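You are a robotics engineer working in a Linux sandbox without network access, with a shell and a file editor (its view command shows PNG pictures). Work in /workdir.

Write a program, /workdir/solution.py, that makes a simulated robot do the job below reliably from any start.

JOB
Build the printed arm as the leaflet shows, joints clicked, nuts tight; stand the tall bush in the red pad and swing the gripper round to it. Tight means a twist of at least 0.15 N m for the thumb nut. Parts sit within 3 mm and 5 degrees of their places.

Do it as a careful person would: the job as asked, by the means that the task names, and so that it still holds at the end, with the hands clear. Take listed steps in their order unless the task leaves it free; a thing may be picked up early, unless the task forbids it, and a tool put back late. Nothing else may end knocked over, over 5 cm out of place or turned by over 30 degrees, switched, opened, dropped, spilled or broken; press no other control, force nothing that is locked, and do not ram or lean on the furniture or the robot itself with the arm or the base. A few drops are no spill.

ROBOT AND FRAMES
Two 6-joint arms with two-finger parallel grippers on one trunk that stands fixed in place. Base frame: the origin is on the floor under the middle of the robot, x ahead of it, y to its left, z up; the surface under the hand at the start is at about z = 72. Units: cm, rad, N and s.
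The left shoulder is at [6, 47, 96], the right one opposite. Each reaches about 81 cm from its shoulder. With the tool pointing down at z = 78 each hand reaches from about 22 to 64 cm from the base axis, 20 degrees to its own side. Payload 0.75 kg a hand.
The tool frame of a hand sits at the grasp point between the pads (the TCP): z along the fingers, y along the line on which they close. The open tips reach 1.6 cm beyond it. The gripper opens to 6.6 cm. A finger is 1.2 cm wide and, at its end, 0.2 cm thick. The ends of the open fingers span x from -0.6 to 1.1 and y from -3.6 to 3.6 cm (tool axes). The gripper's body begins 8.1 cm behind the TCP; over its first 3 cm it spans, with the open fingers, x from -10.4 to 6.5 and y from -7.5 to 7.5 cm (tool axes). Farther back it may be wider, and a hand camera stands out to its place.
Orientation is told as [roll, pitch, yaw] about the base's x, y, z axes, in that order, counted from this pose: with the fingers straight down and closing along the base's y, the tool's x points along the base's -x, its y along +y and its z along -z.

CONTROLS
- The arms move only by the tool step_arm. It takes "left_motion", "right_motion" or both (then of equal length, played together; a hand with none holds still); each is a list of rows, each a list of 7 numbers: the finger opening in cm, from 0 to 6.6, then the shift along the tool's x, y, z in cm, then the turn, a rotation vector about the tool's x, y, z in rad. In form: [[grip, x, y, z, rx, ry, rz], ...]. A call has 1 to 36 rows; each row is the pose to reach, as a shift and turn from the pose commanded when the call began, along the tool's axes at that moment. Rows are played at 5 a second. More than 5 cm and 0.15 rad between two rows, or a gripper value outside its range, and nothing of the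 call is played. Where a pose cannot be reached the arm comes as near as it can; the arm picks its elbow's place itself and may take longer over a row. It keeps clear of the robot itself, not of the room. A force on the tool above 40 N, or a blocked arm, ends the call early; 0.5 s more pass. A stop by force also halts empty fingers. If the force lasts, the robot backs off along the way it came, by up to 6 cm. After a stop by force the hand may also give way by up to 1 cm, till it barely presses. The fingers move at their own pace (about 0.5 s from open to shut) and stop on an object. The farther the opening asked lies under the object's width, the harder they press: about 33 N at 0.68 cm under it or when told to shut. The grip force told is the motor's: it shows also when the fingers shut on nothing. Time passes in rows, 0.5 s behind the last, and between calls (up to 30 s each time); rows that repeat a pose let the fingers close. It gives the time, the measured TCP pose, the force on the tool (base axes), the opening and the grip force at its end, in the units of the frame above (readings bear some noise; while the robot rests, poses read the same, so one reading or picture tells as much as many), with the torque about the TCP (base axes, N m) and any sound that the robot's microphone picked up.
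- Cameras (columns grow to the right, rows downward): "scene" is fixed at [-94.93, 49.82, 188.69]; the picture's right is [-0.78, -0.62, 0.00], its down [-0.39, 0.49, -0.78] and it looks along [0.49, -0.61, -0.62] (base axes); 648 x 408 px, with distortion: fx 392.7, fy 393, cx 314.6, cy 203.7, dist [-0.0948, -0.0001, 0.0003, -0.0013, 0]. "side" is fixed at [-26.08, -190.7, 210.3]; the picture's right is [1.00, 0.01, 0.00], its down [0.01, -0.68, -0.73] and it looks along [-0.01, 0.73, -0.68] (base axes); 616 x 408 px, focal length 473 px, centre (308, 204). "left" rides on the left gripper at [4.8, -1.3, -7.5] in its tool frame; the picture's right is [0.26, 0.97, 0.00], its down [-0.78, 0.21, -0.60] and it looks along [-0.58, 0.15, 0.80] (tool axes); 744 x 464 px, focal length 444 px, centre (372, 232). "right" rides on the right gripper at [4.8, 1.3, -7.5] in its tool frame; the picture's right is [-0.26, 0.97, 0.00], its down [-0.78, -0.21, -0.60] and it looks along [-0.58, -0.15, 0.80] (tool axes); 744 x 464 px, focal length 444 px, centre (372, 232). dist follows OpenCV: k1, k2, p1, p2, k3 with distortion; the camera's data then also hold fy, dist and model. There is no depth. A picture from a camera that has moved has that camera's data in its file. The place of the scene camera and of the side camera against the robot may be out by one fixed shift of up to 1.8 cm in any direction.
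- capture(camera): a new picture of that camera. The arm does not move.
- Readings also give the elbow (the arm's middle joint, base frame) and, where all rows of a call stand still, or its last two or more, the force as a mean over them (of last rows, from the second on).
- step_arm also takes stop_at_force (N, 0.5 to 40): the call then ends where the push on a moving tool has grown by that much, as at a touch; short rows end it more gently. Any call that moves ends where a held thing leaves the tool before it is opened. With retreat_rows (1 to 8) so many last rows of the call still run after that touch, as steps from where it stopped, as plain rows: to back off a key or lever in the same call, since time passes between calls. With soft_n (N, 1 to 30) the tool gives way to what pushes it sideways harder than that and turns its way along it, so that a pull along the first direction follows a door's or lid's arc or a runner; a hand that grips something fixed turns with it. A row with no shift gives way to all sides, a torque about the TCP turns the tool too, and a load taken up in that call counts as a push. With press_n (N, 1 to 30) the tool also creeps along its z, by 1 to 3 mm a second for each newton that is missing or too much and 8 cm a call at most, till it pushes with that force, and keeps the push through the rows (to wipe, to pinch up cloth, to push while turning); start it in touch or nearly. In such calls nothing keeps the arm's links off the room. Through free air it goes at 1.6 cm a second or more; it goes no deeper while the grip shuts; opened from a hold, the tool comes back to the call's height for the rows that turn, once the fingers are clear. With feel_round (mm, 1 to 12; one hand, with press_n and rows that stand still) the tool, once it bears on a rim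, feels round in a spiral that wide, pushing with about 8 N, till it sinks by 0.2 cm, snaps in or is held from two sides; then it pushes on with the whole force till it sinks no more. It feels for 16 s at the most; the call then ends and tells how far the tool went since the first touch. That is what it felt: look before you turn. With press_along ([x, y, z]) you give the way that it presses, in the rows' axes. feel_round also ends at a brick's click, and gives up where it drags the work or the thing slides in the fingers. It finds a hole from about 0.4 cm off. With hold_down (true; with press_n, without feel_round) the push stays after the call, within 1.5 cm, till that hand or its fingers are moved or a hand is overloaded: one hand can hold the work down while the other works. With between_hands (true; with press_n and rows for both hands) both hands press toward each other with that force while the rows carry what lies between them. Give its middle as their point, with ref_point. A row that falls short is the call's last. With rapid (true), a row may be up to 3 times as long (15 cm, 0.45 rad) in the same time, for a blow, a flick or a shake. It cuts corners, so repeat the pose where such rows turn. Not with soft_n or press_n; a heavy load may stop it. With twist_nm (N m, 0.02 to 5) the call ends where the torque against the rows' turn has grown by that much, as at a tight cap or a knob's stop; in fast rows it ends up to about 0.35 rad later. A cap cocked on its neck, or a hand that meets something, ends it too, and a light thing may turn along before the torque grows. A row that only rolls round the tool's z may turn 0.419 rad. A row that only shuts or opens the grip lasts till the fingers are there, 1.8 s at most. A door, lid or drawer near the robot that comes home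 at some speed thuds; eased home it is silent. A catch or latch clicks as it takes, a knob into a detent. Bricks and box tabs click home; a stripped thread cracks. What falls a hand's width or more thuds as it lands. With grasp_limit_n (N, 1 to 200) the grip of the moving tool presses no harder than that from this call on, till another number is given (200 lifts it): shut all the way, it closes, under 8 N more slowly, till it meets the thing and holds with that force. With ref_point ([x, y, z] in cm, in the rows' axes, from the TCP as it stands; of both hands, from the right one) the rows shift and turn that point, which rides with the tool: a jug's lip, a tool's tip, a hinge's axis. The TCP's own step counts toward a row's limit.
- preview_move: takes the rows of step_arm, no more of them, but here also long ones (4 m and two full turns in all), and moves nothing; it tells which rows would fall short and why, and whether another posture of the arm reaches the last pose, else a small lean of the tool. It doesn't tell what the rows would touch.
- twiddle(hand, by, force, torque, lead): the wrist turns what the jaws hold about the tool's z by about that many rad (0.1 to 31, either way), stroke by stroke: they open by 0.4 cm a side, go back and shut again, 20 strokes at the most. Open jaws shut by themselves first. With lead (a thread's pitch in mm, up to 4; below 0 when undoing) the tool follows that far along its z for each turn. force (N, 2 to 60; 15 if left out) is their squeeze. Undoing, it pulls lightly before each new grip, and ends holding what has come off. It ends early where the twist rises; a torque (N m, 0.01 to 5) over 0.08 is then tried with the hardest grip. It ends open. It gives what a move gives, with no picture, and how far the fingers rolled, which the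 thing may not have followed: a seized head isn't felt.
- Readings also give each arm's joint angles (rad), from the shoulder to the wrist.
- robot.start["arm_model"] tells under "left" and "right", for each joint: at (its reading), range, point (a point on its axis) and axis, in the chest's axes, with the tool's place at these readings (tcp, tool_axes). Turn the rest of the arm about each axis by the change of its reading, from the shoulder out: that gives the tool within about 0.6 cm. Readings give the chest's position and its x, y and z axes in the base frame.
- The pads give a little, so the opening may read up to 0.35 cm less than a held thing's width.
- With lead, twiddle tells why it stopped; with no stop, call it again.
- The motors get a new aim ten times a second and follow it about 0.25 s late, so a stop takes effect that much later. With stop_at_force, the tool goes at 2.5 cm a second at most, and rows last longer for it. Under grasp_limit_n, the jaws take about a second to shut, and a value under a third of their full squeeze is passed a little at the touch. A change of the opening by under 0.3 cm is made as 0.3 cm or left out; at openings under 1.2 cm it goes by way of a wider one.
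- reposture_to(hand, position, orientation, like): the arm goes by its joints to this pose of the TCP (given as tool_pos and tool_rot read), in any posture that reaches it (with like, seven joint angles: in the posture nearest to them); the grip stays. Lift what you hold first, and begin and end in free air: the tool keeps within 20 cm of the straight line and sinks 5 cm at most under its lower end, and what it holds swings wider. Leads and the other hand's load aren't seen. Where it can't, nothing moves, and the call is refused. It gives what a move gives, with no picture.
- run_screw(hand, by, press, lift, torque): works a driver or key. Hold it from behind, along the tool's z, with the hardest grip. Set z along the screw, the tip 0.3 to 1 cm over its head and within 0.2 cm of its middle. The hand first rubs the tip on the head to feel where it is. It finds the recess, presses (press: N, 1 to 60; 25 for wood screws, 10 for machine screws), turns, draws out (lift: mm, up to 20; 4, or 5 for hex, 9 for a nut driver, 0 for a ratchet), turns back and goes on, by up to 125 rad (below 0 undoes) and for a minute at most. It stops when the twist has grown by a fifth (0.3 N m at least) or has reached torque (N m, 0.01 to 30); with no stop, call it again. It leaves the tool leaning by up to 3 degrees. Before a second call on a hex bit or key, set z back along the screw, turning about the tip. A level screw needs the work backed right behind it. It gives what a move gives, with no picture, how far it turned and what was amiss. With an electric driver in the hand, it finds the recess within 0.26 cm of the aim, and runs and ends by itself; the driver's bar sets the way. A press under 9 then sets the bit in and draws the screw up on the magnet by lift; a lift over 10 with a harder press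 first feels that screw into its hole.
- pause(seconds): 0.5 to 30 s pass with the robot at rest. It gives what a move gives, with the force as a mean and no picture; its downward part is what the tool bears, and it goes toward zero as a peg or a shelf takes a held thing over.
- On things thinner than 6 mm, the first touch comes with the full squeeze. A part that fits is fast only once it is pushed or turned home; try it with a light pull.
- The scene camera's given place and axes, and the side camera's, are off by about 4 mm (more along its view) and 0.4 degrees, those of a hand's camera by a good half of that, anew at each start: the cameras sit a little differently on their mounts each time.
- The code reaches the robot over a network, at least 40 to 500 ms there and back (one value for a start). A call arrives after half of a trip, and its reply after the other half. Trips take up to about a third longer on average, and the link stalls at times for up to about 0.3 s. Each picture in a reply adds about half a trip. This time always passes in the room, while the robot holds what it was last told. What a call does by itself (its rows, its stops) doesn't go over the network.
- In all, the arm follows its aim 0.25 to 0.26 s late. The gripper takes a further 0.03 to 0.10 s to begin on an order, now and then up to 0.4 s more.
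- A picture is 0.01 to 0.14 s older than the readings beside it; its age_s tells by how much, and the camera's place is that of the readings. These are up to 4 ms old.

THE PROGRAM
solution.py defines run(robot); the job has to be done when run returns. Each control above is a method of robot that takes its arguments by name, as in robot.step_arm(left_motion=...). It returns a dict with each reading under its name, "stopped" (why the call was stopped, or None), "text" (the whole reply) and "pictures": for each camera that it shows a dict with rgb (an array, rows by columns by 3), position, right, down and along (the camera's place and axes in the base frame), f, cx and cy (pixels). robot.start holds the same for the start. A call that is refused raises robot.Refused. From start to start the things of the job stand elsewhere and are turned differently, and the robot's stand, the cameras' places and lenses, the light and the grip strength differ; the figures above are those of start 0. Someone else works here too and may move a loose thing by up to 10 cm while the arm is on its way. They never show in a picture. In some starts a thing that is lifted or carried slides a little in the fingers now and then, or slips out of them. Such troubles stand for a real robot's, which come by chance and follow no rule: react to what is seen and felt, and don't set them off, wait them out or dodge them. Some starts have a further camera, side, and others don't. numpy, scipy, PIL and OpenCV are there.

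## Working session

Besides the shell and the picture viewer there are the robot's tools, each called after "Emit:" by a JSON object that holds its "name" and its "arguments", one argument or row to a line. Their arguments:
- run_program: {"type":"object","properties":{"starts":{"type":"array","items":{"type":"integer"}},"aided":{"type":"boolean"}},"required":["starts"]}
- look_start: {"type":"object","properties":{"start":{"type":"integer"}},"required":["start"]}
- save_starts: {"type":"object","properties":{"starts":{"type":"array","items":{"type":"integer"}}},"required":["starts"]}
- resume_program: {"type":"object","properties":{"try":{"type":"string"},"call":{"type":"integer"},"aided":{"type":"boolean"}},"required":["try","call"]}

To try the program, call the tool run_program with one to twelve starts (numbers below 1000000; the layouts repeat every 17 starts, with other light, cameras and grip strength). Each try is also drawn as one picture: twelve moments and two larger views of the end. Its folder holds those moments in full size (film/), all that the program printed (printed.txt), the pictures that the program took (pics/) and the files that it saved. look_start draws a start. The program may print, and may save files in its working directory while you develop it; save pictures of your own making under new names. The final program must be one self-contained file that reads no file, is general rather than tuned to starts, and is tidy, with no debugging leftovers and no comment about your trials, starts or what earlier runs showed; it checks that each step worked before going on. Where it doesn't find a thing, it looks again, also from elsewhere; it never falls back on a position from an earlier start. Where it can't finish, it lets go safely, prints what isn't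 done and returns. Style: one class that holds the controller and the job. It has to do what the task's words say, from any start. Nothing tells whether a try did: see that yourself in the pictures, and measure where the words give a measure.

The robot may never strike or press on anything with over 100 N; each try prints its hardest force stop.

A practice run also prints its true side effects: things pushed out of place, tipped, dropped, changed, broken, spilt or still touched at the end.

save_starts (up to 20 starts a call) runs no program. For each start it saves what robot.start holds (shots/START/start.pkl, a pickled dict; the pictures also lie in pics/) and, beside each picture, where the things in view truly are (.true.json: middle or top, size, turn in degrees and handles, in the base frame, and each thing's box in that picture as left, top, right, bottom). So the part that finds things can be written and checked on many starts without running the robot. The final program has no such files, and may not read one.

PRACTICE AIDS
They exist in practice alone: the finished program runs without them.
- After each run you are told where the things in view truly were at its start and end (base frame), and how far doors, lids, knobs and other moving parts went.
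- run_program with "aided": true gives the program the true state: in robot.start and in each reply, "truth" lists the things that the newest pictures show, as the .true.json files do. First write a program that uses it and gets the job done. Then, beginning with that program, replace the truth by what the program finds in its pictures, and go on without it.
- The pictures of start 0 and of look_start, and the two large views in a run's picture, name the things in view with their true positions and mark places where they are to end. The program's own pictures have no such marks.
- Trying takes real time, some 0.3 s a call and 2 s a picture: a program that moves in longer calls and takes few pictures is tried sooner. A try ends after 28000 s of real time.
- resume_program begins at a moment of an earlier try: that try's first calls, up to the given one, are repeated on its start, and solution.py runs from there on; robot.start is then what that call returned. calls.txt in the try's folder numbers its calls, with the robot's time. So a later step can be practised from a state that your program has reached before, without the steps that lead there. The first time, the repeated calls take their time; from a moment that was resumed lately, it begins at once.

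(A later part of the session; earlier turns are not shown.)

```bash
cd /workdir; cat src/p3.py
```

```text
class Setback(Exception):
    """A step went wrong in a way that another try may mend."""


class ArmBuilder:
    """The controller and the job.

    A node is a hand, a camera or a thing. Each but a hand has a pose in its parent's frame, and
    each has six places in the filter's state for the twist by which that pose is corrected.
    """

    def __init__(self, robot):
        self.robot = robot
        self.state, self.doubt = np.zeros(0), np.zeros((0, 0))
        self.nodes, self.arms, self.gone, self.snaps = {}, {}, {'hub'}, 0
        for hand, side in (("left", -1), ("right", 1)):
            shoulder = np.add(robot.start["chest position"], [6, -47 * side, 0])
            read, picture = tool_reading(robot.start, hand), robot.start["pictures"][hand]
            mount = inverse(read) @ frame(picture["right"], picture["down"], picture["along"], picture["position"])
            joints = backward(shoulder, read, joint_reading(robot.start, hand))
            self.arms[hand] = Record(shoulder=shoulder, mount=mount, joints=joints, aim=forward(shoulder, joints + DROOP),
                                     rest=DROOP, way=np.zeros(6),
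                                     grip=OPEN, width=0.0, opening=robot.start[hand + "_grip_width"], errors=self.widen(ARM_ERRORS),
                                     view=view_of(picture), calibrated=False)
            self.add(hand, None, HERE, WANDER)
            self.add(hand + " camera", hand, mount, MOUNT)

    # -------------------------------------------------------------- the estimate

    def widen(self, sigmas):
        self.state = np.r_[self.state, np.zeros(len(sigmas))]
        self.doubt = block_diag(self.doubt, np.diag(np.square(sigmas)))
        return slice(len(self.state) - len(sigmas), len(self.state))

    def add(self, name, parent, local, sigmas, kind=None):
        self.nodes[name] = Record(parent=parent, local=local, slot=self.widen(sigmas), kind=kind, score=0.0, lost=False)

    def things(self):
        return [name for name, node in self.nodes.items() if node.kind and not node.lost]

    def root(self, name):
        return name if self.nodes[name].parent in (None, "table") else self.root(self.nodes[name].parent)

    def bend(self, hand, joints):
        """By how much the joints truly stand off their readings."""
        arm = self.arms[hand]
        errors = self.state[arm.errors]
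        return errors[:6] + errors[6:] * levers(arm.shoulder, joints)

    def joints(self, hand):
        return self.arms[hand].joints + self.bend(hand, self.arms[hand].joints)

    def pose(self, name):
        if name == "table":
            return shift(z=TABLE)
        node = self.nodes[name]
        base = self.pose(node.parent) if node.parent else forward(self.arms[name].shoulder, self.joints(name))
        return base @ node.local @ pose_of(self.state[node.slot])

    def rates(self, name):
        """The twist of a node in the base frame for a change of each place of the state."""
        if name == "table":
            return np.zeros((6, len(self.state)))
        node = self.nodes[name]
        rates = self.rates(node.parent or "table")
        rates[:, node.slot] = adjoint(self.pose(name))
        if not node.parent:
            arm = self.arms[name]
            columns = jacobian(arm.shoulder, self.joints(name))
            rates[:, arm.errors] = np.c_[columns, columns * levers(arm.shoulder, arm.joints)]
        return rates

    def between(self, base, name):
        return inverse(self.pose(base)) @ self.pose(name)

    def link(self, base, name):
        """Like rates, for a node's pose against another's, in its own axes."""
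        return adjoint(inverse(self.pose(name))) @ (self.rates(name) - self.rates(base))

    def doubt_between(self, base, name):
        link = self.link(base, name)
        return link @ self.doubt @ link.T

    def learn(self, base, name, pose, info, pull=0.0):
        """Takes in that a node lies at about this pose in another's frame."""
        before = self.state.copy()
        for _ in range(3):
            link, miss = self.link(base, name), twist_of(inverse(pose) @ self.between(base, name))
            gain = self.doubt @ link.T @ inverse(np.eye(6) + info @ link @ self.doubt @ link.T)
            self.state = before + gain @ (pull - info @ (miss + link @ (before - self.state)))
            if norm(miss[:3]) < 0.3 and norm(miss[3:]) < 0.02:
                break
        self.doubt -= gain @ info @ link @ self.doubt
        self.doubt = (self.doubt + self.doubt.T) / 2

    def loosen(self, name, sigmas, point=(0, 0, 0)):
        """Takes in that a node may have shifted, and turned about a point of it."""
        slot, axes = self.nodes[name].slot, adjoint(shift(*point))
        self.doubt[slot, slot] += axes * np.square(sigmas) @ axes.T

    def attach(self, name, parent):
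        """From now on a thing moves with another parent."""
        node, link, local = self.nodes[name], self.link(parent, name), self.between(parent, name)
        self.doubt[node.slot] = link @ self.doubt
        self.doubt[:, node.slot] = self.doubt @ link.T
        node.parent, node.local, self.state[node.slot] = parent, local, 0

    def put(self, name, parent, local, sigmas):
        """Starts a thing's estimate anew."""
        node = self.nodes[name]
        node.parent, node.local, node.lost = parent, local, False
        self.state[node.slot] = self.doubt[node.slot] = self.doubt[:, node.slot] = 0
        self.loosen(name, sigmas)

    def moved(self, hand, read, like):
        """Takes in a new reading of a tool's pose; what the model of the arm misses changes as it travels."""
        arm, slot = self.arms[hand], self.nodes[hand].slot
        joints = backward(arm.shoulder, read, like)
        kept = np.exp(-norm((joints - arm.joints) * TRAVEL))
        arm.joints = joints
        self.state[slot] *= kept
        self.doubt[slot] *= kept
        self.doubt[:, slot] *= kept
        self.loosen(hand, WANDER * np.sqrt(1 - kept ** 2))

    # -------------------------------------------------------------- looking

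    def arm_bodies(self, hand, tool=None):
        """The jaws, the palm and the forearm of a hand, as it stands or at another pose."""
        arm = self.arms[hand]
        tool, joints = (self.pose(hand), self.joints(hand)) if tool is None else (tool, backward(arm.shoulder, tool))
        return [(jaws(round(arm.opening, 1)), tool), (palm(hand), tool), (LINK, chain(arm.shoulder, joints)[3][0])]

    def snap(self, hand):
        """A new picture, with a mask of what no arm covers."""
        view, arm = view_of(self.listen(self.robot.capture(camera=hand))["pictures"][hand]), self.arms[hand]
        self.moved(hand, view.told @ inverse(arm.mount), arm.joints)
        view.hand, view.camera, arm.view = hand, hand + " camera", view
        view.free = ~grown(silhouette(view, jaws(round(arm.opening, 1)), self.between(view.camera, hand)), 6)
        return view

    def shown(self, view, body, pose, others, most=420):
        """The edges of a body that show; its pose and the others' count in the camera's frame."""
        edges = outline_from(body, inverse(pose)[:3, 3], most)
        points = carry(pose, edges[:, :3])
        keep = within(view, project(view, points), 6) & (points[:, 2] > 2)
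        for other, place, margin in others:
            if keep.any():
                back = inverse(place)
                keep[keep] = ~hides(other, carry(back, points[keep]), back[:3, 3], margin)
        return edges[keep]

    def blockers(self, camera, hand, without=None):
        """All that may hide something from a hand's camera at a pose, in the camera's frame."""
        bodies = [(self.nodes[name].kind.body, self.pose(name), 0.0) for name in self.things() if name != without]
        bodies += [(body, pose, 0.15) for body, pose in self.arm_bodies(OTHER[hand])]
        own = jaws(round(self.arms[hand].opening, 1)), self.between(hand + " camera", hand), 0.06
        return [own] + [(body, inverse(camera) @ pose, margin) for body, pose, margin in bodies]

    def track(self, view, name, slack_=0.0, start=HERE):
        """Fits a thing to a picture, from where it is thought to be."""
        body, camera = self.nodes[name].kind.body, self.pose(view.camera)
        others = self.blockers(camera, view.hand, name)
        result = fit(view, inverse(camera) @ self.pose(name) @ start, lambda pose: self.shown(view, body, pose, others),
                     self.doubt_between(view.camera, name) + np.diag(np.square(slack_) * np.ones(6)))
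        if result:
            result.whole = len(result.edges) / max(1, len(outline_from(body, inverse(result.pose)[:3, 3], 420)))
        return result

    def study(self, view, first=()):
        """Learns from all things that a picture shows; gives the score of each that should show."""
        ranges = {name: carry(self.between(view.camera, name), self.nodes[name].kind.body.centre) for name in self.things()}
        sizes = {name: self.nodes[name].kind.body.radius / norm(at) for name, at in ranges.items()}
        ahead = [name for name, at in ranges.items() if norm(at) < 45 and unit(at)[2] + sizes[name] > 0.7 and name != "leaflet"]
        scores = {}
        for name in sorted(ahead, key=lambda name: (name not in first, -sizes[name])):
            result = self.track(view, name)
            if result:
                scores[name] = result.score
                least = 0.22 if result.scatter < 3 and not self.loose(name) else 0.75 * self.nodes[name].kind.score
                if result.score > least and result.surprise < 6 and (len(result.edges) > 45 or result.scatter < 3):
                    self.learn(view.camera, name, result.pose, result.info, result.pull)
                elif self.loose(name) and len(result.edges) > 60 and result.whole > 0.7:
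                    self.nodes[name].lost = True
                self.report(view, name, result)
        return scores

    def borne(self, name):
        """Whether a thing turns with the hub."""
        return name == "hub" or name in self.nodes and self.borne(self.nodes[name].parent)

    def hub_angle(self):
        return twist_of(inverse(HUB_START) @ self.between("stand", "hub"))[5]

    def swivel(self, angle, sigma):
        """Takes in that the hub has turned by about an angle."""
        angle = np.clip(angle, min(0, -HUB_RANGE - self.hub_angle()), max(0, -self.hub_angle()))
        self.nodes["hub"].local = self.nodes["hub"].local @ turn(angle * Z)
        self.loosen("hub", [0, 0, 0, 0, 0, sigma])

    def find_hub(self, view):
        """Where what the hub bears fits a picture badly, tries the hub at its other angles."""
        names = [name for name in self.things() if self.borne(name) and not self.nodes[name].kind.round]
        hub, before = self.nodes["hub"], self.nodes["hub"].local

        def merit(angle):
            hub.local = before @ turn(angle * Z)
            results = [self.track(view, name, [0.05, 0.05, 0.02, 0.002, 0.002, 0.03]) for name in names]
            hub.local = before
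            results = [result for result in results if result]
            return sum(result.score * len(result.edges) for result in results) / (60 + sum(len(result.edges) for result in results))

        here = merit(0)
        if here < GOOD:
            best, angle = max((merit(angle), angle) for angle in np.arange(0, -HUB_RANGE, -0.1) - self.hub_angle())
            if best > max(GOOD, 1.3 * here):
                self.swivel(angle, 0.06)

    def loose(self, name):
        return self.nodes[name].parent == "table" and name not in ("stand", "leaflet")

    def look(self, hand, first=()):
        return self.study(self.snap(hand), first)

    def report(self, view, name, result):
        pass

    def calibrate(self, view):
        """Learns how the camera sits on its hand from the edges of the jaws."""
        body = jaws(round(self.arms[view.hand].opening, 2))
        result = fit(view, self.between(view.camera, view.hand), lambda pose: self.shown(view, body, pose, []),
                     self.doubt_between(view.camera, view.hand))
        if result and result.score > GOOD:
            self.learn(view.camera, view.hand, result.pose, result.info, result.pull)
            self.arms[view.hand].calibrated = True
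        self.report(view, view.hand, result)

    def search(self, view, wanted):
        """Looks in a picture for things that are wanted, and enters those that it finds."""
        camera = self.pose(view.camera)
        others = self.blockers(camera, view.hand)
        view.unclaimed = np.ones_like(view.free)
        for body, pose, margin in others:
            mask = view.free if margin else view.unclaimed
            mask &= ~grown(silhouette(view, body, pose), 4)
        axes = adjoint(inverse(camera)) @ self.rates(view.camera)
        found = []
        for kind in dict.fromkeys(map(kind_of, wanted)):
            sort = KINDS[kind]
            for rest in sort.rests:
                for pose in guesses(view, camera, sort, rest):
                    back = adjoint(inverse(pose)) @ axes
                    flat = adjoint(inverse(rest)) * np.multiply(ON_TABLE, [1, 1, 1, 1, 1, 0.01 if sort.round else 1])
                    flat[:, 5] *= min(1, 5 * sort.step / sort.body.radius)
                    doubt = anchored(back @ self.doubt @ back.T + flat @ flat.T, pose, sort.spot, sort.step)
                    result = fit(view, pose, lambda at: self.shown(view, sort.body, at, others), doubt)
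                    if result:
                        found.append((kind, rest, result))
        for kind, rest, result in sorted(found, key=lambda entry: -entry[2].score):
            sort = KINDS[kind]
            names = [name for name in wanted if kind_of(name) == kind and name not in self.things()]
            result.sighted, result.inside, result.ring = stands_out(view, sort, result.pose)
            result.place = camera @ result.pose
            result.taken = bool(names and result.score > sort.score and result.inside > sort.filled and result.ring > sort.bare and result.sighted > sort.sighted
                                and self.vacant(sort.body, camera @ result.pose))
            self.report(view, kind + "?", result)
            if result.taken:
                self.enter(view, names[0], rest, result)
                camera = self.pose(view.camera)
                view.unclaimed &= ~grown(silhouette(view, sort.body, result.pose), 4)

    def vacant(self, body, pose):
        middle = carry(pose, body.pieces[0].mean(0))
        return all(distance(self.nodes[name].kind.body, carry(inverse(self.pose(name)), middle)) > 0.3 for name in self.things())

    def enter(self, view, name, rest, result):
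        """Takes a thing that was found on the table into the estimate."""
        sort = KINDS[kind_of(name)]
        pose = self.between("table", view.camera) @ result.pose @ inverse(rest)
        local = shift(*pose[:2, 3]) @ turn(bearing(pose[:3, 0]) * Z) @ rest
        if name not in self.nodes:
            self.add(name, "table", local, np.zeros(6), sort)
        self.put(name, "table", local, np.zeros(6))
        flat = adjoint(inverse(rest)) * np.multiply(ON_TABLE, [4, 4, 1, 1, 1, 0.01 if sort.round else 1])
        self.doubt[self.nodes[name].slot, self.nodes[name].slot] = flat @ flat.T
        if name != "leaflet":
            self.learn(view.camera, name, result.pose, result.info, result.pull)
        if name == "stand":
            self.add("hub", "stand", HUB_START, [0.02, 0.02, 0.02, 0.002, 0.002, 0.03], KINDS["hub"])
```

```bash
cd /workdir; cat src/p4.py src/p5.py
```

```text
    # -------------------------------------------------------------- moving

    def listen(self, reply):
        self.snaps += any(sound in reply["text"] for sound in ("snap", "click"))
        return reply

    def take(self, reply):
        for hand, arm in self.arms.items():
            self.moved(hand, tool_reading(reply, hand), joint_reading(reply, hand))
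            arm.opening = max(0.0, reply[hand + "_grip_width"])
        return self.listen(reply)

    def lead(self, hand):
        """How far the command of each joint lies ahead of its reading."""
        arm = self.arms[hand]
        return backward(arm.shoulder, arm.aim, arm.joints) - arm.joints

    def play(self, hand, poses, grip=None, touching=False, **options):
        """Commands the tool through poses.

        way tells to which side of its friction each joint is loaded, and rest is the lead of its
        command that would hold it in the middle.
        """
        arm = self.arms[hand]
        grips = np.broadcast_to(arm.grip if grip is None else grip, len(poses))
        rows = [[float(g), *map(float, twist_of(inverse(arm.aim) @ pose))] for g, pose in zip(grips, poses)]
        for step in np.diff(along(arm.shoulder, [arm.aim, *poses], arm.joints), axis=0):
            arm.way = np.clip(arm.way + step / FRICTION, -1, 1)
        reply = self.take(self.robot.step_arm(**{hand + "_motion": rows}, **options))
        arm.grip, arm.aim = grips[-1], poses[-1]
        astray = norm(tool_reading(reply, hand)[:3, 3] - arm.aim[:3, 3]) > 6 and not touching and not reply["stopped"]
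        if reply["stopped"] or astray:
            arm.aim, arm.rest, arm.way = tool_reading(reply, hand), DROOP, np.clip(-DROOP / FRICTION, -1, 1)
        elif not touching:
            arm.rest = np.clip(self.lead(hand) - arm.way * FRICTION, DROOP - 0.035, DROOP + 0.035)
        for name in self.held(hand):
            if "left the tool" in reply["text"] or arm.opening < max(arm.width - 0.6, 0.15):
                self.attach(name, "table")
                self.nodes[name].lost = self.nodes[name].fallen = True
                raise Setback(f"the {kind_of(name)} slipped out of the {hand} hand")
        if astray:
            raise Setback(f"the {hand} arm didn't get where it was sent")
        return reply

    def follow(self, hand, corners, pace=1.0, grip=None, **options):
        """Commands the joints along straight lines through corners, starting and ending gently."""
        arm = self.arms[hand]
        path = densify([backward(arm.shoulder, arm.aim, arm.joints), *corners], 0.02)
        poses = chain(arm.shoulder, path)[-1]
        steps = np.array([twist_of(step) for step in inverse(poses[:-1]) @ poses[1:]])
        cost = np.max([norm(steps[:, :3], axis=1) / 4, norm(steps[:, 3:], axis=1) / 0.125,
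                       np.abs(np.diff(path, axis=0)).max(1) / 0.2], 0)
        cost = np.r_[0, np.cumsum(cost + 1e-9)] / pace
        count = int(cost[-1] + min(2, 3 * cost[-1])) + 1
        speeds = np.minimum(np.minimum(np.arange(count) + 1, count - np.arange(count)), 3)
        marks = cost[-1] * np.cumsum(speeds) / speeds.sum()
        poses = chain(arm.shoulder, np.array([np.interp(marks, cost, angles) for angles in path.T]).T)[-1]
        if grip is not None and grip != arm.grip:
            poses = np.r_[[arm.aim], poses]
        for part in np.array_split(poses, 1 + (len(poses) - 1) // 35):
            reply = self.play(hand, part, grip, **options)
            if reply["stopped"]:
                break
        return reply

    def reading_for(self, hand, joints):
        return joints - self.bend(hand, joints - self.bend(hand, joints))

    def obstacles(self, skip=()):
        """The things that no hand holds."""
        names = [name for name in self.things() if name not in skip and self.root(name) not in self.arms]
        return [(PLATFORM, HERE)] + [(self.nodes[name].kind.body, self.pose(name)) for name in names]

    def held(self, hand):
        return [name for name in self.things() if self.nodes[name].parent == hand]

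    def load(self, hand):
        """What a hand holds, with its pose in the tool's frame."""
        return [(self.nodes[name].kind.body, self.between(hand, name)) for name in self.held(hand)]

    def room(self, hand, joints, obstacles, opening=None, load=(), enough=2.5):
        """For a stack of true joint angles, the arm's least distance from the table and from obstacles."""
        frames = chain(self.arms[hand].shoulder, joints)
        opening = self.arms[hand].opening if opening is None else opening
        parts = [(jaws(round(opening, 1)), frames[-1], 0.0), (palm(hand), frames[-1], 0.6), (LINK, frames[3], 1.0)]
        room = np.full(len(frames[0]), enough)
        for body, poses, spare in parts + [(body, frames[-1] @ held, 0.0) for body, held in load]:
            room = np.minimum(room, carry(poses, body.corners)[..., 2].min(1) - TABLE - spare)
            middles = carry(poses, [body.centre])[:, 0]
            for other, place in obstacles:
                if norm(middles - carry(place, other.centre), axis=1).min() < body.radius + other.radius + enough:
                    room = np.minimum(room, gaps(body, inverse(place) @ poses, other, enough + spare) - spare)
        return room

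    def other_arm(self, hand):
        other = OTHER[hand]
        return self.arm_bodies(other) + [(body, self.pose(other) @ held) for body, held in self.load(other)]

    def route(self, hand, goal, opening):
        """Corners of a free way to true joint angles, or None."""
        shoulder, start = self.arms[hand].shoulder, self.joints(hand)
        obstacles, load = self.obstacles() + self.other_arm(hand), self.load(hand)
        ends = [forward(shoulder, joints) for joints in (start, goal)]
        least = self.room(hand, np.array([start, goal]), obstacles, opening, load)

        @lru_cache(maxsize=None)
        def free(first, last, slope):
            path = densify([first, last], 0.04)
            places = chain(shoulder, path)[-1][:, :3, 3]
            needed = [room - 0.2 + slope * norm(places - end[:3, 3], axis=1) for room, end in zip(least, ends)]
            return np.all(self.room(hand, path, obstacles, opening, load) >= np.minimum(np.min(needed, 0), 11 * slope))

        def exits(pose, joints, slope):
            away = [shift(z=rise) @ pose @ shift(z=-back) for rise, back in ((0, 7), (7, 0), (8, 8), (16, 5), (24, 12), (12, 18))]
            away += [shift(*6 * unit(np.array(way))) @ pose for way in product((-1, 0, 1), (-1, 0, 1), (0.2, 1)) if slope < 0.2]
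            return [joints] + [q for q in (backward(shoulder, pose, joints) for pose in away) if slack(q) > 0]

        high = [[], [backward(shoulder, parked(hand))], [(start + goal) / 2 + [0, -0.45, 0.1, 0, 0, 0]]]
        for slope in (0.2, 0.12, 0.06):
            ways = [[start, a, *via, b, goal] for a in exits(ends[0], start, slope) for b in exits(ends[1], goal, slope) for via in high]
            for way in sorted(ways, key=lambda way: norm(np.diff(way, axis=0) * TRAVEL, axis=1).sum()):
                legs = list(zip(map(tuple, way), map(tuple, way[1:])))
                if all(free(*leg, slope) for leg in (legs[0], legs[-1], *legs[1:-1])):
                    return way[1:]

    def make_way(self, hand, poses):
        """Parks the other arm if it is near any of these poses."""
        joints = np.array([backward(self.arms[hand].shoulder, pose) for pose in poses])
        others = self.other_arm(hand)
        if np.any(self.room(hand, joints, others, OPEN, enough=4) < self.room(hand, joints, [], OPEN, enough=4)):
            self.travel(OTHER[hand], parked(OTHER[hand]), insist=False)

    def travel(self, hand, pose, grip=None, insist=True):
        """Goes to a pose by a free way; arrives within a centimetre or so."""
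        arm = self.arms[hand]
        goal, opening = backward(arm.shoulder, pose), arm.opening if grip is None else max(grip, arm.opening)
        way = self.route(hand, goal, opening)
        if way is None and insist:
            self.travel(OTHER[hand], parked(OTHER[hand]), insist=False)
            way = self.route(hand, goal, opening)
        if way is None:
            raise Setback(f"no free way for the {hand} arm")
        last = [corner for corner in [self.joints(hand), *way] if norm(corner - goal) > 1e-6][-1:] or [goal]
        corners = [self.reading_for(hand, corner) + DROOP for corner in way]
        corners[-1] = corners[-1] + FRICTION * np.clip((goal - last[0]) / 0.02, -1, 1)
        if self.follow(hand, corners, grip=grip)["stopped"]:
            raise Setback(f"the {hand} arm was stopped on its way")
        arm.aim = blend(arm.aim, forward(arm.shoulder, arm.joints + DROOP + arm.way * FRICTION), 0.4)
        arm.rest = self.lead(hand) - arm.way * FRICTION

    def facing(self, hand, point, distance_, axes, row=120):
        """The tool's pose, with these axes, from which a point shows in a row of the picture."""
        ray = carry(self.nodes[hand + " camera"].local, distance_ * unit(np.array([0, (row - 232) / 444, 1])))
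        return shift(*(point - carry(axes, ray))) @ axes

    def stride(self, hand, steps, pace, grip=None, push=None, **options):
        """Turns the joints by steps, with the command of each ahead by its friction.

        push is a force and its point, for a tool that bears on something on its way.
        """
        arm, corners = self.arms[hand], []
        at, way = arm.joints + arm.rest, arm.way
        for step in steps:
            step = step * ((step * way > 0) | (np.abs(step) > 0.0008))
            way = np.where(step != 0, np.sign(step), way)
            lead = way * FRICTION + (self.strain(hand, at + self.bend(hand, at), *push) if push else 0)
            corners += [at + lead, at + step + lead]
            at = at + step
        return self.follow(hand, corners + [at] * bool(push), pace, grip, touching=bool(push), **options)

    def strain(self, hand, joints, force, point):
        """The lead of each joint's command that makes the tool push with a force at a point."""
        return jacobian(self.arms[hand].shoulder, joints).T @ np.r_[force, np.cross(point, force)] / STIFFNESS

    def glide(self, hand, pose, pace=0.4, grip=None, **options):
        """Goes straight to a nearby pose."""
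        now, joints = self.pose(hand), self.joints(hand)
        miss = twist_of(inverse(now) @ pose)
        count = 1 + int(norm(miss[:3]) / 1.5 + norm(miss[3:]) / 0.15)
        path = along(self.arms[hand].shoulder, [blend(now, pose, n / count) for n in range(count + 1)], joints)
        return self.stride(hand, np.diff(path, axis=0), pace, grip, **options)

    def nudge(self, hand, pose, point):
        """A small step toward a pose, most exact at a point; shoulder and elbow aren't reversed for a trifle."""
        arm, at, weights = self.arms[hand], shift(*point), np.array([1, 1, 1, 7, 7, 7])
        miss = np.r_[weights * twist_of(inverse(at) @ pose @ inverse(self.pose(hand)) @ at), np.zeros(6)]
        rates = np.r_[weights[:, None] * (adjoint(inverse(at)) @ jacobian(arm.shoulder, self.joints(hand))), 2 * np.eye(6)]
        stiff = np.sign(arm.way) * [0, 1, 1, 0, 0, 0]
        step = lsq_linear(rates, miss, (np.where(stiff > 0, 0, -1), np.where(stiff < 0, 0, 1)))
        if step.cost > 0.03:
            step = lsq_linear(rates, miss)
        return self.stride(hand, [step.x], 0.2)

    def advance(self, hand, goal, point, axis, till=0.0, patience=4):
        """Steps along an axis that ends at a goal of the tool, till so far from it; False where it stalls.

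        The point, in the tool's frame, is the one to keep on the line.
        """
        arm, stalls, nearest = self.arms[hand], 0, np.inf
        for _ in range(40):
            miss = carry(goal, point) - carry(self.pose(hand), point)
            left, stalls = miss @ axis, stalls + 1
            if left < nearest - 0.08:
                stalls, nearest, rest = 0, left, arm.rest
            self.trace(hand, left, miss - left * axis)
            if left < till + 0.06 or stalls >= patience:
                break
            wanted = max(till, left - 0.3) * axis + 0.3 * (miss - left * axis)
            if self.nudge(hand, shift(*-wanted) @ goal, carry(self.pose(hand), point))["stopped"]:
                return False
        arm.rest = rest
        return left < till + 0.06

    def trace(self, *values):
        pass

    def grip(self, hand, opening):
        return self.play(hand, [self.arms[hand].aim] * 2, opening)

    def bear(self, hand, pose, force, point, pace=0.15, **options):
        """Aims for a pose while the tool, which touches something at a point, pushes on it with a force."""
        arm, joints = self.arms[hand], self.joints(hand)
        goal, lead = arm.joints + backward(arm.shoulder, pose, joints) - joints, self.strain(hand, joints, force, point)
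        return self.follow(hand, [goal + arm.rest + lead + np.clip(lead, -FRICTION, FRICTION)], pace, touching=True, **options)

    # -------------------------------------------------------------- finding things

    def missing(self):
        return [name for name in NAMES if name not in self.things() and name not in self.gone]

    def scan(self, view):
        """Tracks what a picture shows, and searches it for what is missing."""
        if not self.arms[view.hand].calibrated:
            self.calibrate(view)
        self.study(view, ["stand"])
        if "stand" not in self.nodes:
            self.search(view, ["stand"])
        if "stand" in self.nodes and self.missing():
            self.search(view, self.missing())

    def survey(self, wanted, thorough=False):
        """Looks over the table till the wanted things are found, each round from other sides."""
        for lap, swing in enumerate((0, 0.5, -0.4)):
            for hand, side in (("right", -1), ("left", 1)):
                for x, y, azimuth, tilt in SURVEY:
                    if not set(wanted) & set(self.missing()) and (lap or not thorough):
                        return
                    pose = self.facing(hand, np.array([x, side * y, TABLE]), 36, pointing(-side * (azimuth + swing), tilt))
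                    if self.ease(hand, [pose])[0] < np.inf:
                        self.travel(hand, pose, OPEN)
                        self.scan(self.snap(hand))
                self.travel(hand, parked(hand))
        if set(wanted) & set(self.missing()):
            raise RuntimeError("not found: " + ", ".join(sorted(set(wanted) & set(self.missing()))))

    # -------------------------------------------------------------- planning

    def ease(self, hand, poses, opening=OPEN, obstacles=None, least=1.5, spare=0.0):
        """A cost for each pose of the tool; infinite where it is out of reach, without the least room,
        or without so much bend to spare in elbow and wrist."""
        shoulder, obstacles = self.arms[hand].shoulder, self.obstacles() if obstacles is None else obstacles
        poses, bend = np.array(poses), self.bend(hand, STRETCHED)
        reached = norm(carry(poses, [-HAND * Z])[:, 0] - shoulder, axis=1) < UPPER_ARM + FOREARM
        joints, costs = np.zeros((len(poses), 6)), np.full(len(poses), np.inf)
        for n in np.flatnonzero(reached):
            joints[n] = backward(shoulder, poses[n])
            reading = joints[n] - bend
            if slack(reading) > 0.02 and slack(reading - spare * BENDS) > 0:
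                costs[n] = 0.25 / (slack(reading) + 0.1)
        good = np.flatnonzero(costs < np.inf)
        if len(good):
            room = self.room(hand, joints[good], obstacles, opening)
            costs[good] += np.where(room > least, 0.6 / np.maximum(room, 0.01), np.inf)
        return costs

    def ease_at_work(self, hand, tools, opening, obstacles, away):
        """Like ease, for a hand whose fingertips have to come very near things; away are the poses that it comes from."""
        costs = np.zeros(len(tools))
        for weight, poses, least in ((0.2, tools, 0.05), (0.8, tools @ shift(z=-1.3), 0.3), (0.3, away, 0.3)):
            good = costs < np.inf
            if good.any():
                costs[good] += weight * self.ease(hand, poses[good], opening, obstacles, least)
        return costs

    def pick_costs(self, hand, name, poses, which=None):
        """The cost of gripping a thing that lies at each of some poses, in each way or in some."""
        grasps, poses = grasps_of(kind_of(name)), np.array(poses)
        grasps = grasps if which is None else [grasps[n] for n in which]
        obstacles, costs = self.obstacles([name]), np.zeros((len(poses), len(grasps)))
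        for opening in {grasp.opening for grasp in grasps}:
            alike = [n for n, grasp in enumerate(grasps) if grasp.opening == opening]
            tools = (poses[:, None] @ np.array([grasps[n].pose for n in alike])).reshape(-1, 4, 4)
            costs[:, alike] = self.ease_at_work(hand, tools, opening, obstacles, tools @ shift(z=-APPROACH)).reshape(len(poses), -1)
        return costs + [0.5 * grasp.cost + 0.1 * grasp.roll for grasp in grasps]

    def seat_costs(self, hand, name, seat, free):
        """For each way to hold a thing, the least cost of seating it, and the seat's turn for that."""
        grasps, turns = grasps_of(kind_of(name)), twins(kind_of(name))
        obstacles, up = self.obstacles([name]), seat[:3, 2]
        costs = np.zeros((len(grasps), len(turns)))
        for width in {grasp.width for grasp in grasps}:
            which = [n for n, grasp in enumerate(grasps) if grasp.width == width]
            tools = np.array([seat @ twin @ grasps[n].pose for n in which for twin in turns])
            _, first, again = np.unique(tools.round(3) + 0.0, axis=0, return_index=True, return_inverse=True)
            cost = self.ease_at_work(hand, tools[first], width + 0.4, obstacles, shift(*(free + HOVER) * up) @ tools[first])
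            costs[which] = cost[again.ravel()].reshape(len(which), -1)
        costs += np.array([np.inf if grasp.cost >= 3 else grasp.cost + 0.3 * grasp.roll for grasp in grasps])[:, None]
        return costs.min(1), [turns[n] for n in costs.argmin(1)]

    def outlook(self, hand, name, others):
        """A pose from which a hand's camera best tells how a thing stands to others."""
        poses = {thing: self.pose(thing) for thing in (name, *others)}
        point = poses[name][:3, 3]
        radial = bearing(point - self.arms[hand].shoulder)
        tools = np.array([self.facing(hand, point, reach, pointing(radial + swing, tilt, roll), 190)
                          for swing in np.linspace(-1.5, 1.5, 11) for reach in (16, 22)
                          for tilt, roll in ((0.15, 0), (0.5, 0), (0.85, 0), (1.0, PI), (1.45, PI))])
        costs = self.ease(hand, tools, least=2.2)
        good = np.flatnonzero(costs < np.inf)
        joints = np.array([backward(self.arms[hand].shoulder, tools[n]) for n in good]).reshape(-1, 6)
        good = good[self.room(hand, joints, self.other_arm(hand), OPEN, enough=4.5) > 4] if len(good) else good
        prior = inverse(self.doubt_between(others[0], name) + 1e-8 * np.eye(6))
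        view, best = self.arms[hand].view, (np.inf, None)
        for n in good:
            camera, infos = tools[n] @ self.nodes[hand + " camera"].local, []
            for thing, pose in poses.items():
                seen = inverse(camera) @ pose
                edges = self.shown(view, self.nodes[thing].kind.body, seen, self.blockers(camera, hand, thing), 120)
                axes = adjoint(inverse(pose) @ poses[name])
                info = information(seen, edges, edge_terms(view, seen, edges)[2], 0.5)[0] if len(edges) > 12 else 0 * prior
                infos.append(axes.T @ info @ axes + np.eye(6))
            doubt = inverse(0.3 * prior + inverse(inverse(infos[0]) + inverse(sum(infos[1:]))))
            cost = np.sqrt(np.diag(doubt) @ [1, 1, 0.3, 2, 2, 4]) + 0.004 * costs[n]
            best = min(best, (cost, n), key=lambda entry: entry[0])
        return None if best[1] is None else tools[best[1]]

    # -------------------------------------------------------------- taking things up

    def confirm(self, hand, name):
        """Whether a thing is seen where it was; a thing that looks much alike both ways round is tried both ways."""
        view, node = self.snap(hand), self.nodes[name]
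        if kind_of(name) in ("foot", "column", "bracket"):
            results = [self.track(view, name, [0.1, 0.1, 0, 0, 0, 0.03], start) for start in (HERE, turn(PI * Z))]
            if all(results) and results[1].score > results[0].score + 0.01:
                self.put(name, "table", self.between("table", name) @ turn(PI * Z), ON_TABLE / [5, 5, 1, 1, 1, 5])
        score = self.study(view, [name]).get(name, 0)
        if score < 0.8 * node.kind.score:
            node.lost = True
            self.search(view, self.missing())
            return False
        return True

    def close_on(self, hand, name, grasp):
        """From in front of a thing, moves in and shuts the jaws on it."""
        arm = self.arms[hand]
        self.glide(hand, self.pose(name) @ grasp.pose @ shift(z=-1.6), grip=grasp.opening)
        if self.look(hand, [name]).get(name, 1) < 0.2 and self.loose(name) or self.nodes[name].lost:
            self.nodes[name].lost = True
            raise Setback(f"the {kind_of(name)} is gone from its place")
        tool = self.pose(name) @ grasp.pose
        self.advance(hand, tool, PINCH, tool[:3, 2], patience=2)
        self.grip(hand, 0)
        if abs(arm.opening - grasp.width + 0.15) > 0.4:
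            self.grip(hand, grasp.opening)
            self.glide(hand, self.pose(hand) @ shift(z=-APPROACH))
            self.loosen(name, ON_TABLE / [4, 4, 1, 1, 1, 2])
            raise Setback(f"the jaws missed the {kind_of(name)}")

    def hold(self, hand, name, grasp):
        """Takes in that a thing is now held in a grasp."""
        self.arms[hand].width, self.nodes[name].score = self.arms[hand].opening, 0.0
        self.attach(name, hand)
        pinch = grasp.pose @ shift(*PINCH)
        self.shake(name, pinch, [0.08, 0.3, 0.08, 0.05, 0.04, 0.05])
        rows = adjoint(inverse(pinch))[[1, 3, 5]] / [[0.04], [0.02], [0.02]]
        self.learn(hand, name, inverse(grasp.pose), rows.T @ rows)

    def pick(self, hand, name, grasp):
        tool = self.pose(name) @ grasp.pose
        self.make_way(hand, [tool, tool @ shift(z=-APPROACH)])
        self.travel(hand, tool @ shift(z=-APPROACH), OPEN)
        if not self.confirm(hand, name) or norm(self.pose(name) @ grasp.pose - tool) > 1.5:
            raise Setback(f"the {kind_of(name)} has been moved")
        self.close_on(hand, name, grasp)
        self.hold(hand, name, grasp)
        self.glide(hand, shift(z=3) @ self.pose(hand))
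        self.check_hold(hand, name)

    def take_over(self, hand, name, grasp, pose):
        """Has the other hand bring a thing to a pose in the air, and takes it from there."""
        giver = OTHER[hand]
        self.travel(hand, parked(hand), OPEN)
        self.travel(giver, pose @ self.between(name, giver))
        self.check_hold(giver, name)
        self.travel(hand, self.pose(name) @ grasp.pose @ shift(z=-APPROACH), insist=False)
        self.look(hand, [name])
        self.close_on(hand, name, grasp)
        self.hold(hand, name, grasp)
        self.grip(giver, min(OPEN, self.arms[giver].opening + 1.4))
        self.glide(giver, self.pose(giver) @ shift(z=-APPROACH))
        self.check_hold(hand, name)
        self.look(giver, [name])

    def shake(self, name, pinch, sigmas):
        """Takes in that a held thing may have shifted; pinch is the frame of the grip in the thing's."""
        slot, axes = self.nodes[name].slot, adjoint(pinch)
        self.doubt[slot, slot] += axes * np.square(sigmas) @ axes.T

    def check_hold(self, hand, name):
        """Looks where a held thing sits in the jaws now."""
        view, node, pinch = self.snap(hand), self.nodes[name], self.between(name, hand) @ shift(*PINCH)
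        self.shake(name, pinch, [0.03, 0.01, 0.03, 0.004, 0.015, 0.004])
        result = self.track(view, name)
        if result and result.score < max(0.85 * node.score, 0.75 * node.kind.score):
            self.shake(name, pinch, [0.25, 0.02, 0.25, 0.02, 0.12, 0.02])
        node.score = self.study(view, [name]).get(name, 0)
```

```bash
cd /workdir; sed -n 1,250p src/p6.py
```

```text
    # -------------------------------------------------------------- putting things in place

    def miss(self, task):
        """The twist from a seat to its thing."""
        return twist_of(inverse(task.seat) @ self.between(task.parent, task.name))

    def tool_for(self, task, height):
        """The tool's pose that brings a held thing to a height above its seat."""
        return self.pose(task.parent) @ task.seat @ shift(z=height) @ self.between(task.name, task.hand)

    def watch(self, task, hands=None):
        """Looks with the cameras that attend a task; gives the best score of its thing."""
        best = 0
        for hand in hands or task.eyes:
            view = self.snap(hand)
            if self.borne(task.parent):
                self.find_hub(view)
            best = max(best, self.study(view, [task.parent, task.name]).get(task.name, 0))
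        return best

    def post(self, task, name, *others):
        """Brings the other hand's camera to where it best sees how a thing stands to others."""
        pose = self.outlook(OTHER[task.hand], name, others)
        task.eyes = [task.hand]
        if pose is not None:
            self.travel(OTHER[task.hand], pose, OPEN, insist=False)
            task.eyes.append(OTHER[task.hand])
            self.watch(task, task.eyes[1:])

    def lower(self, task, height, patience=4, aside=(0, 0, 0)):
        axis = -(self.pose(task.parent) @ task.seat)[:3, 2]
        goal = shift(*aside) @ self.tool_for(task, 0)
        return self.advance(task.hand, goal, self.between(task.hand, task.name)[:3, 3], axis, height, patience)

    def upstream(self, task):
        """A small shift against the way in which the soft waist lets a blocked thing slide aside."""
        seat = self.pose(task.parent) @ task.seat
        soft = unit(np.cross(Z, seat[:3, 3] - self.arms[task.hand].shoulder))
        share = -soft @ seat[:3, 2]
        return 0.2 * share * (soft + share * seat[:3, 2])

    def jostle(self, task, amount=1.0):
        """Takes in that a touch may have turned the hub and shifted a thing in the jaws."""
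        self.swivel(0, 0.02 * amount)
        if self.nodes[task.name].parent == task.hand:
            pinch = self.between(task.name, task.hand) @ shift(*PINCH)
            self.shake(task.name, pinch, amount * np.array([0.05, 0.02, 0.05, 0.01, 0.03, 0.01]))

    def press(self, task, most, force=2):
        """Pushes a held thing toward its seat, harder each time that it stalls; a level push leans the hub on its stop."""
        way = -(self.pose(task.parent) @ task.seat)[:3, 2]
        if abs(way[2]) < 0.5:
            lever = np.cross(Z, (self.pose(task.name) - self.pose("hub"))[:3, 3])
            way = way + lever / (lever @ lever)
        for _ in range(30):
            height = self.miss(task)[2]
            reply = self.bear(task.hand, self.tool_for(task, height - 0.3), force * way, self.pose(task.name)[:3, 3])
            self.trace2(task, "bear %d" % force, reply)
            if height - self.miss(task)[2] < 0.06:
                force += 3 if force < 5 else 5
            if force > most or self.snaps or reply["stopped"]:
                break
        self.bear(task.hand, self.pose(task.hand), 0 * Z, self.pose(task.name)[:3, 3], 0.3)
        self.jostle(task)
        self.watch(task)
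        self.trace2(task, "looked")

    def regrip(self, task):
        """Takes a thing that sits on its pegs anew, as the jaws may have slid down it."""
        hand = task.hand
        self.attach(task.name, task.parent)
        self.grip(hand, min(OPEN, self.arms[hand].opening + 0.8))
        self.loosen(task.name, [0.03, 0.03, 0.05, 0.02, 0.02, 0.02])
        self.glide(hand, self.pose(hand) @ shift(z=-1.5))
        self.close_on(hand, task.name, task.grasp)
        self.hold(hand, task.name, task.grasp)
        self.watch(task)
        self.trace2(task, "regripped")

    def slide_in(self, task, height, way):
        """Gets a held thing into a gap with sharp edges: sets it down short of the gap, leaning
        forward, and slides it till its leading edge is caught and the rest follows."""
        seat = self.pose(task.parent) @ task.seat
        leaning = Record(**vars(task))
        if self.miss(task)[2] < height + 0.3:
            self.glide(task.hand, self.tool_for(task, height + 0.6))
        leaning.seat = shift(*task.seat[:3, 3] + height * Z - 0.17 * way) @ turn(0.07 * np.cross(Z, way)) @ shift(z=-height)
        self.lower(leaning, height + 0.45)
        self.watch(task)
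        self.trace2(task, "leaning")
        self.lower(leaning, height - 0.2, patience=2)
        leaning.seat = shift(*0.25 * way) @ leaning.seat
        for force in np.arange(0, 6, 0.6):
            miss = self.miss(task)
            self.trace2(task, "slide %.1f" % force)
            if miss[2] < height - 0.35 or miss[:3] @ way > 0.3:
                break
            self.bear(task.hand, self.tool_for(leaning, miss[2] - 0.3), seat[:3, :3] @ (force * way - 3 * Z), self.pose(task.name)[:3, 3])
        self.jostle(task)
        self.watch(task)
        self.trace2(task, "looked")
        self.bear(task.hand, self.pose(task.hand), 0 * Z, self.pose(task.name)[:3, 3], 0.3)
        return self.miss(task)[2] < height - 0.25

    def trace2(self, *values):
        pass

    def bring(self, task):
        """Carries a held thing to just above its seat."""
        hover = self.tool_for(task, task.free + HOVER)
        self.make_way(task.hand, [hover, self.tool_for(task, 0)])
        self.travel(task.hand, hover)
        self.check_hold(task.hand, task.name)

    def insert(self, task):
        """Carries a held thing to its seat and pushes it home; False if it doesn't get there."""
        self.bring(task)
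        if self.borne(self.nodes[task.parent].parent):
            self.loosen(task.parent, [0.04, 0.04, 0.04, 0.006, 0.006, 0.006], task.seat[:3, 3])
        self.post(task, task.name, task.parent)
        self.snaps, home = 0, THREAD * ("nut" in task.kind)
        for attempt in range(8):
            self.lower(task, task.free + 0.7)
            self.watch(task)
            if attempt or np.diag(self.doubt_between(task.parent, task.name))[:2].max() > 0.07 ** 2:
                self.post(task, task.name, task.parent)
            self.trace2(task, "above")
            if all(any(self.slide_in(task, *ledge) for _ in range(4)) for ledge in task.ledges):
                self.lower(task, 0.3 if task.ledges else max(home + 0.1, task.free - 0.5), 3, self.upstream(task))
                self.trace2(task, "lowered")
                self.press(task, min(10, task.push))
            for again in range(2 * (task.push == SNAP)):
                if not self.snaps and self.miss(task)[2] < task.free - 0.35:
                    if again:
                        self.regrip(task)
                    self.press(task, SNAP, 10)
            if self.snaps if task.push == SNAP else self.miss(task)[2] < home + (0.12 if home else 0.3):
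                return True
            self.glide(task.hand, self.tool_for(task, task.free + 1.3))
        return False

    def upright(self, name):
        """A thing's pose in the table's frame, if it came to rest there."""
        pose = self.between("table", name)
        return shift(*pose[:2, 3]) @ turn(bearing(pose[:3, 0]) * Z) @ self.nodes[name].kind.rests[0]

    def release(self, task):
        """Lets go of a thing at its seat and draws the hand back."""
        hand = task.hand
        self.attach(task.name, task.parent)
        self.nodes[task.name].seat = task.seat
        self.grip(hand, min(OPEN, self.arms[hand].opening + 0.6))
        self.loosen(task.name, [0.05, 0.05, 0.1, 0.02, 0.02, 0.02])
        if task.parent == "table":
            self.loosen(task.name, [0.1, 0.1, 0.2, 0.1, 0.1, 0.03])
            self.learn("table", task.name, self.upright(task.name), np.diag([0, 0, 1, 1, 1, 0] / ON_TABLE ** 2))
        self.glide(hand, self.pose(hand) @ shift(z=-4))
        score = self.watch(task)
        self.trace2(task, "released")
        self.trace2(task, "score %.2f" % score)

    # -------------------------------------------------------------- nuts

    def strokes_for(self, name, point):
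        """The hand, its tilt and the azimuths with which a nut at a point gets the longest stroke."""
        obstacles, ways = self.obstacles([name]), []
        for hand, tilt in product(self.arms, np.radians([22, 30, 38, 46, 54])):
            azimuths = bearing(point - self.arms[hand].shoulder) + np.radians(np.arange(72, -73, -6))
            costs = self.ease(hand, [pinching(point, azimuth, tilt) for azimuth in azimuths], NUT_OPENING, obstacles, least=0.27, spare=0.12)
            for span in np.split(np.arange(len(costs)), np.flatnonzero(costs == np.inf)):
                span = span[costs[span] < np.inf]
                ways.append((len(span) - 6 * tilt, hand, tilt, azimuths[span]))
        _, hand, tilt, azimuths = max(ways, key=lambda way: way[0])
        if len(azimuths) < 5:
            raise RuntimeError(f"no room to turn the {name}")
        return hand, tilt, azimuths

    def sweep(self, hand, poses, rest, force=None, pace=1.0, grip=None):
        """Turns the tool through poses, with the joints' friction allowed for; gives the torque against that."""
        joints, point = self.joints(hand), carry(poses[0], PINCH)
        path = list(along(self.arms[hand].shoulder, poses, joints))
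        corners = [self.reading_for(hand, angles) + rest + FRICTION * np.clip((angles - before) / 0.01, -1, 1)
                   + (0 if force is None else self.strain(hand, angles, force, point)) for before, angles in zip([joints] + path, path)]
        reply = self.follow(hand, corners, pace, grip, touching=force is not None, rapid=pace > 1)
        return np.dot(reply[hand + "_moment"], poses[-1][:3, 2]) / poses[-1][2, 2]

    def stroke(self, task, path, rest, stage, lean):
        """Turns a gripped nut along a path, stage by stage, while the hand leans the hub on its stop.

        Gives the twist after each stage, the poses that were gone through, and the angle about the
        hub's axis by which the hand was carried off, if that ended the stroke.
        """
        hand, twists = task.hand, []
        lever = np.cross(Z, (self.pose(task.name) - self.pose("hub"))[:3, 3])
        lean, start = lean * lever / (lever @ lever) - Z, carry(self.pose(hand), PINCH)
        for end in range(stage, len(path), stage):
            twists.append(self.sweep(hand, path[end - stage:end + 1], rest, lean, 1.8))
            slid = carry(self.pose(hand), PINCH) - start
            if norm(slid[:2]) > DRAG:
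                break
        self.arms[hand].rest = rest
        self.bear(hand, self.pose(hand), 0 * Z, self.pose(task.name)[:3, 3], 1.0)
        self.trace2(task, "end %s slid %s" % (np.round(twists, 2), (10 * slid).round(1)))
        return twists, end, slid @ lever / (lever @ lever) * (norm(slid[:2]) > DRAG)

    def steady(self, hand, poses):
        """Has a hand hold the column, clear of the poses that the other will go through; gives its grip."""
        others = [body for pose in thin(np.array(poses), 6) for body in self.arm_bodies(OTHER[hand], pose)]
        grips = self.column_grips(hand)
        for grip in grips:
            grip.cost += 6 / max(0.01, self.room(hand, backward(self.arms[hand].shoulder, grip.tool)[None], others, 4.0, enough=4)[0])
        grip = min(grips, key=lambda grip: grip.cost, default=None)
        if grip and grip.cost < 10:
            self.take_column(grip)
            return grip

    def tighten(self, task):
        """Turns a nut down till two strokes running meet the twist of a tight nut, or well past its seat."""
        name, node = task.name, self.nodes[task.name]
        hand, tilt, azimuths = self.strokes_for(name, (self.pose(task.parent) @ task.seat)[:3, 3])
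        arm, astray, free, firm, beyond = self.arms[hand], True, [], 0, 0.0
        task.hand, task.eyes = hand, [hand]
        self.put(name, task.parent, task.seat @ shift(z=self.miss(task)[2]), [0.02, 0.02, 0.05, 0.01, 0.01, 0.01])

        def poses():
            return [pinching(self.pose(name)[:3, 3], azimuth, tilt) for azimuth in azimuths]

        self.trace2(task, "strokes %s %.0f %s" % (hand, np.degrees(tilt), np.degrees(azimuths[[0, -1]])))
        self.make_way(hand, poses())
        helper = self.steady(OTHER[hand], poses()) if task.parent == "bracket" else None
        lean = 0 if helper else LEAN
        for count in range(int(30 * PI / np.ptp(azimuths))):
            if astray:
                self.travel(hand, shift(z=2.5) @ poses()[0], NUT_OPENING, insist=not helper)
                self.watch(task)
                self.advance(hand, poses()[0], PINCH, -Z)
                rest = arm.rest
            elif count % 4 == 0 or free:
                self.watch(task)
            height, end = self.miss(task)[2], 0
            self.grip(hand, 0)
            if abs(arm.opening - 2.07) < 0.2:
                staged = bool(free) or height < 0.17
                twists, end, carried = self.stroke(task, poses(), rest, *((3, lean) if staged else (len(azimuths) - 1, lean / 3)))
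                if staged and len(free) < 3:
                    free.append(np.mean(twists))
                hard = carried < 0 or carried and helper or staged and np.mean(twists) > np.mean(free) + TWIST
                firm = firm + 1 if hard and height < 0.08 else 0
                sunk = PITCH * (azimuths[0] - azimuths[end]) / 2 / PI
```

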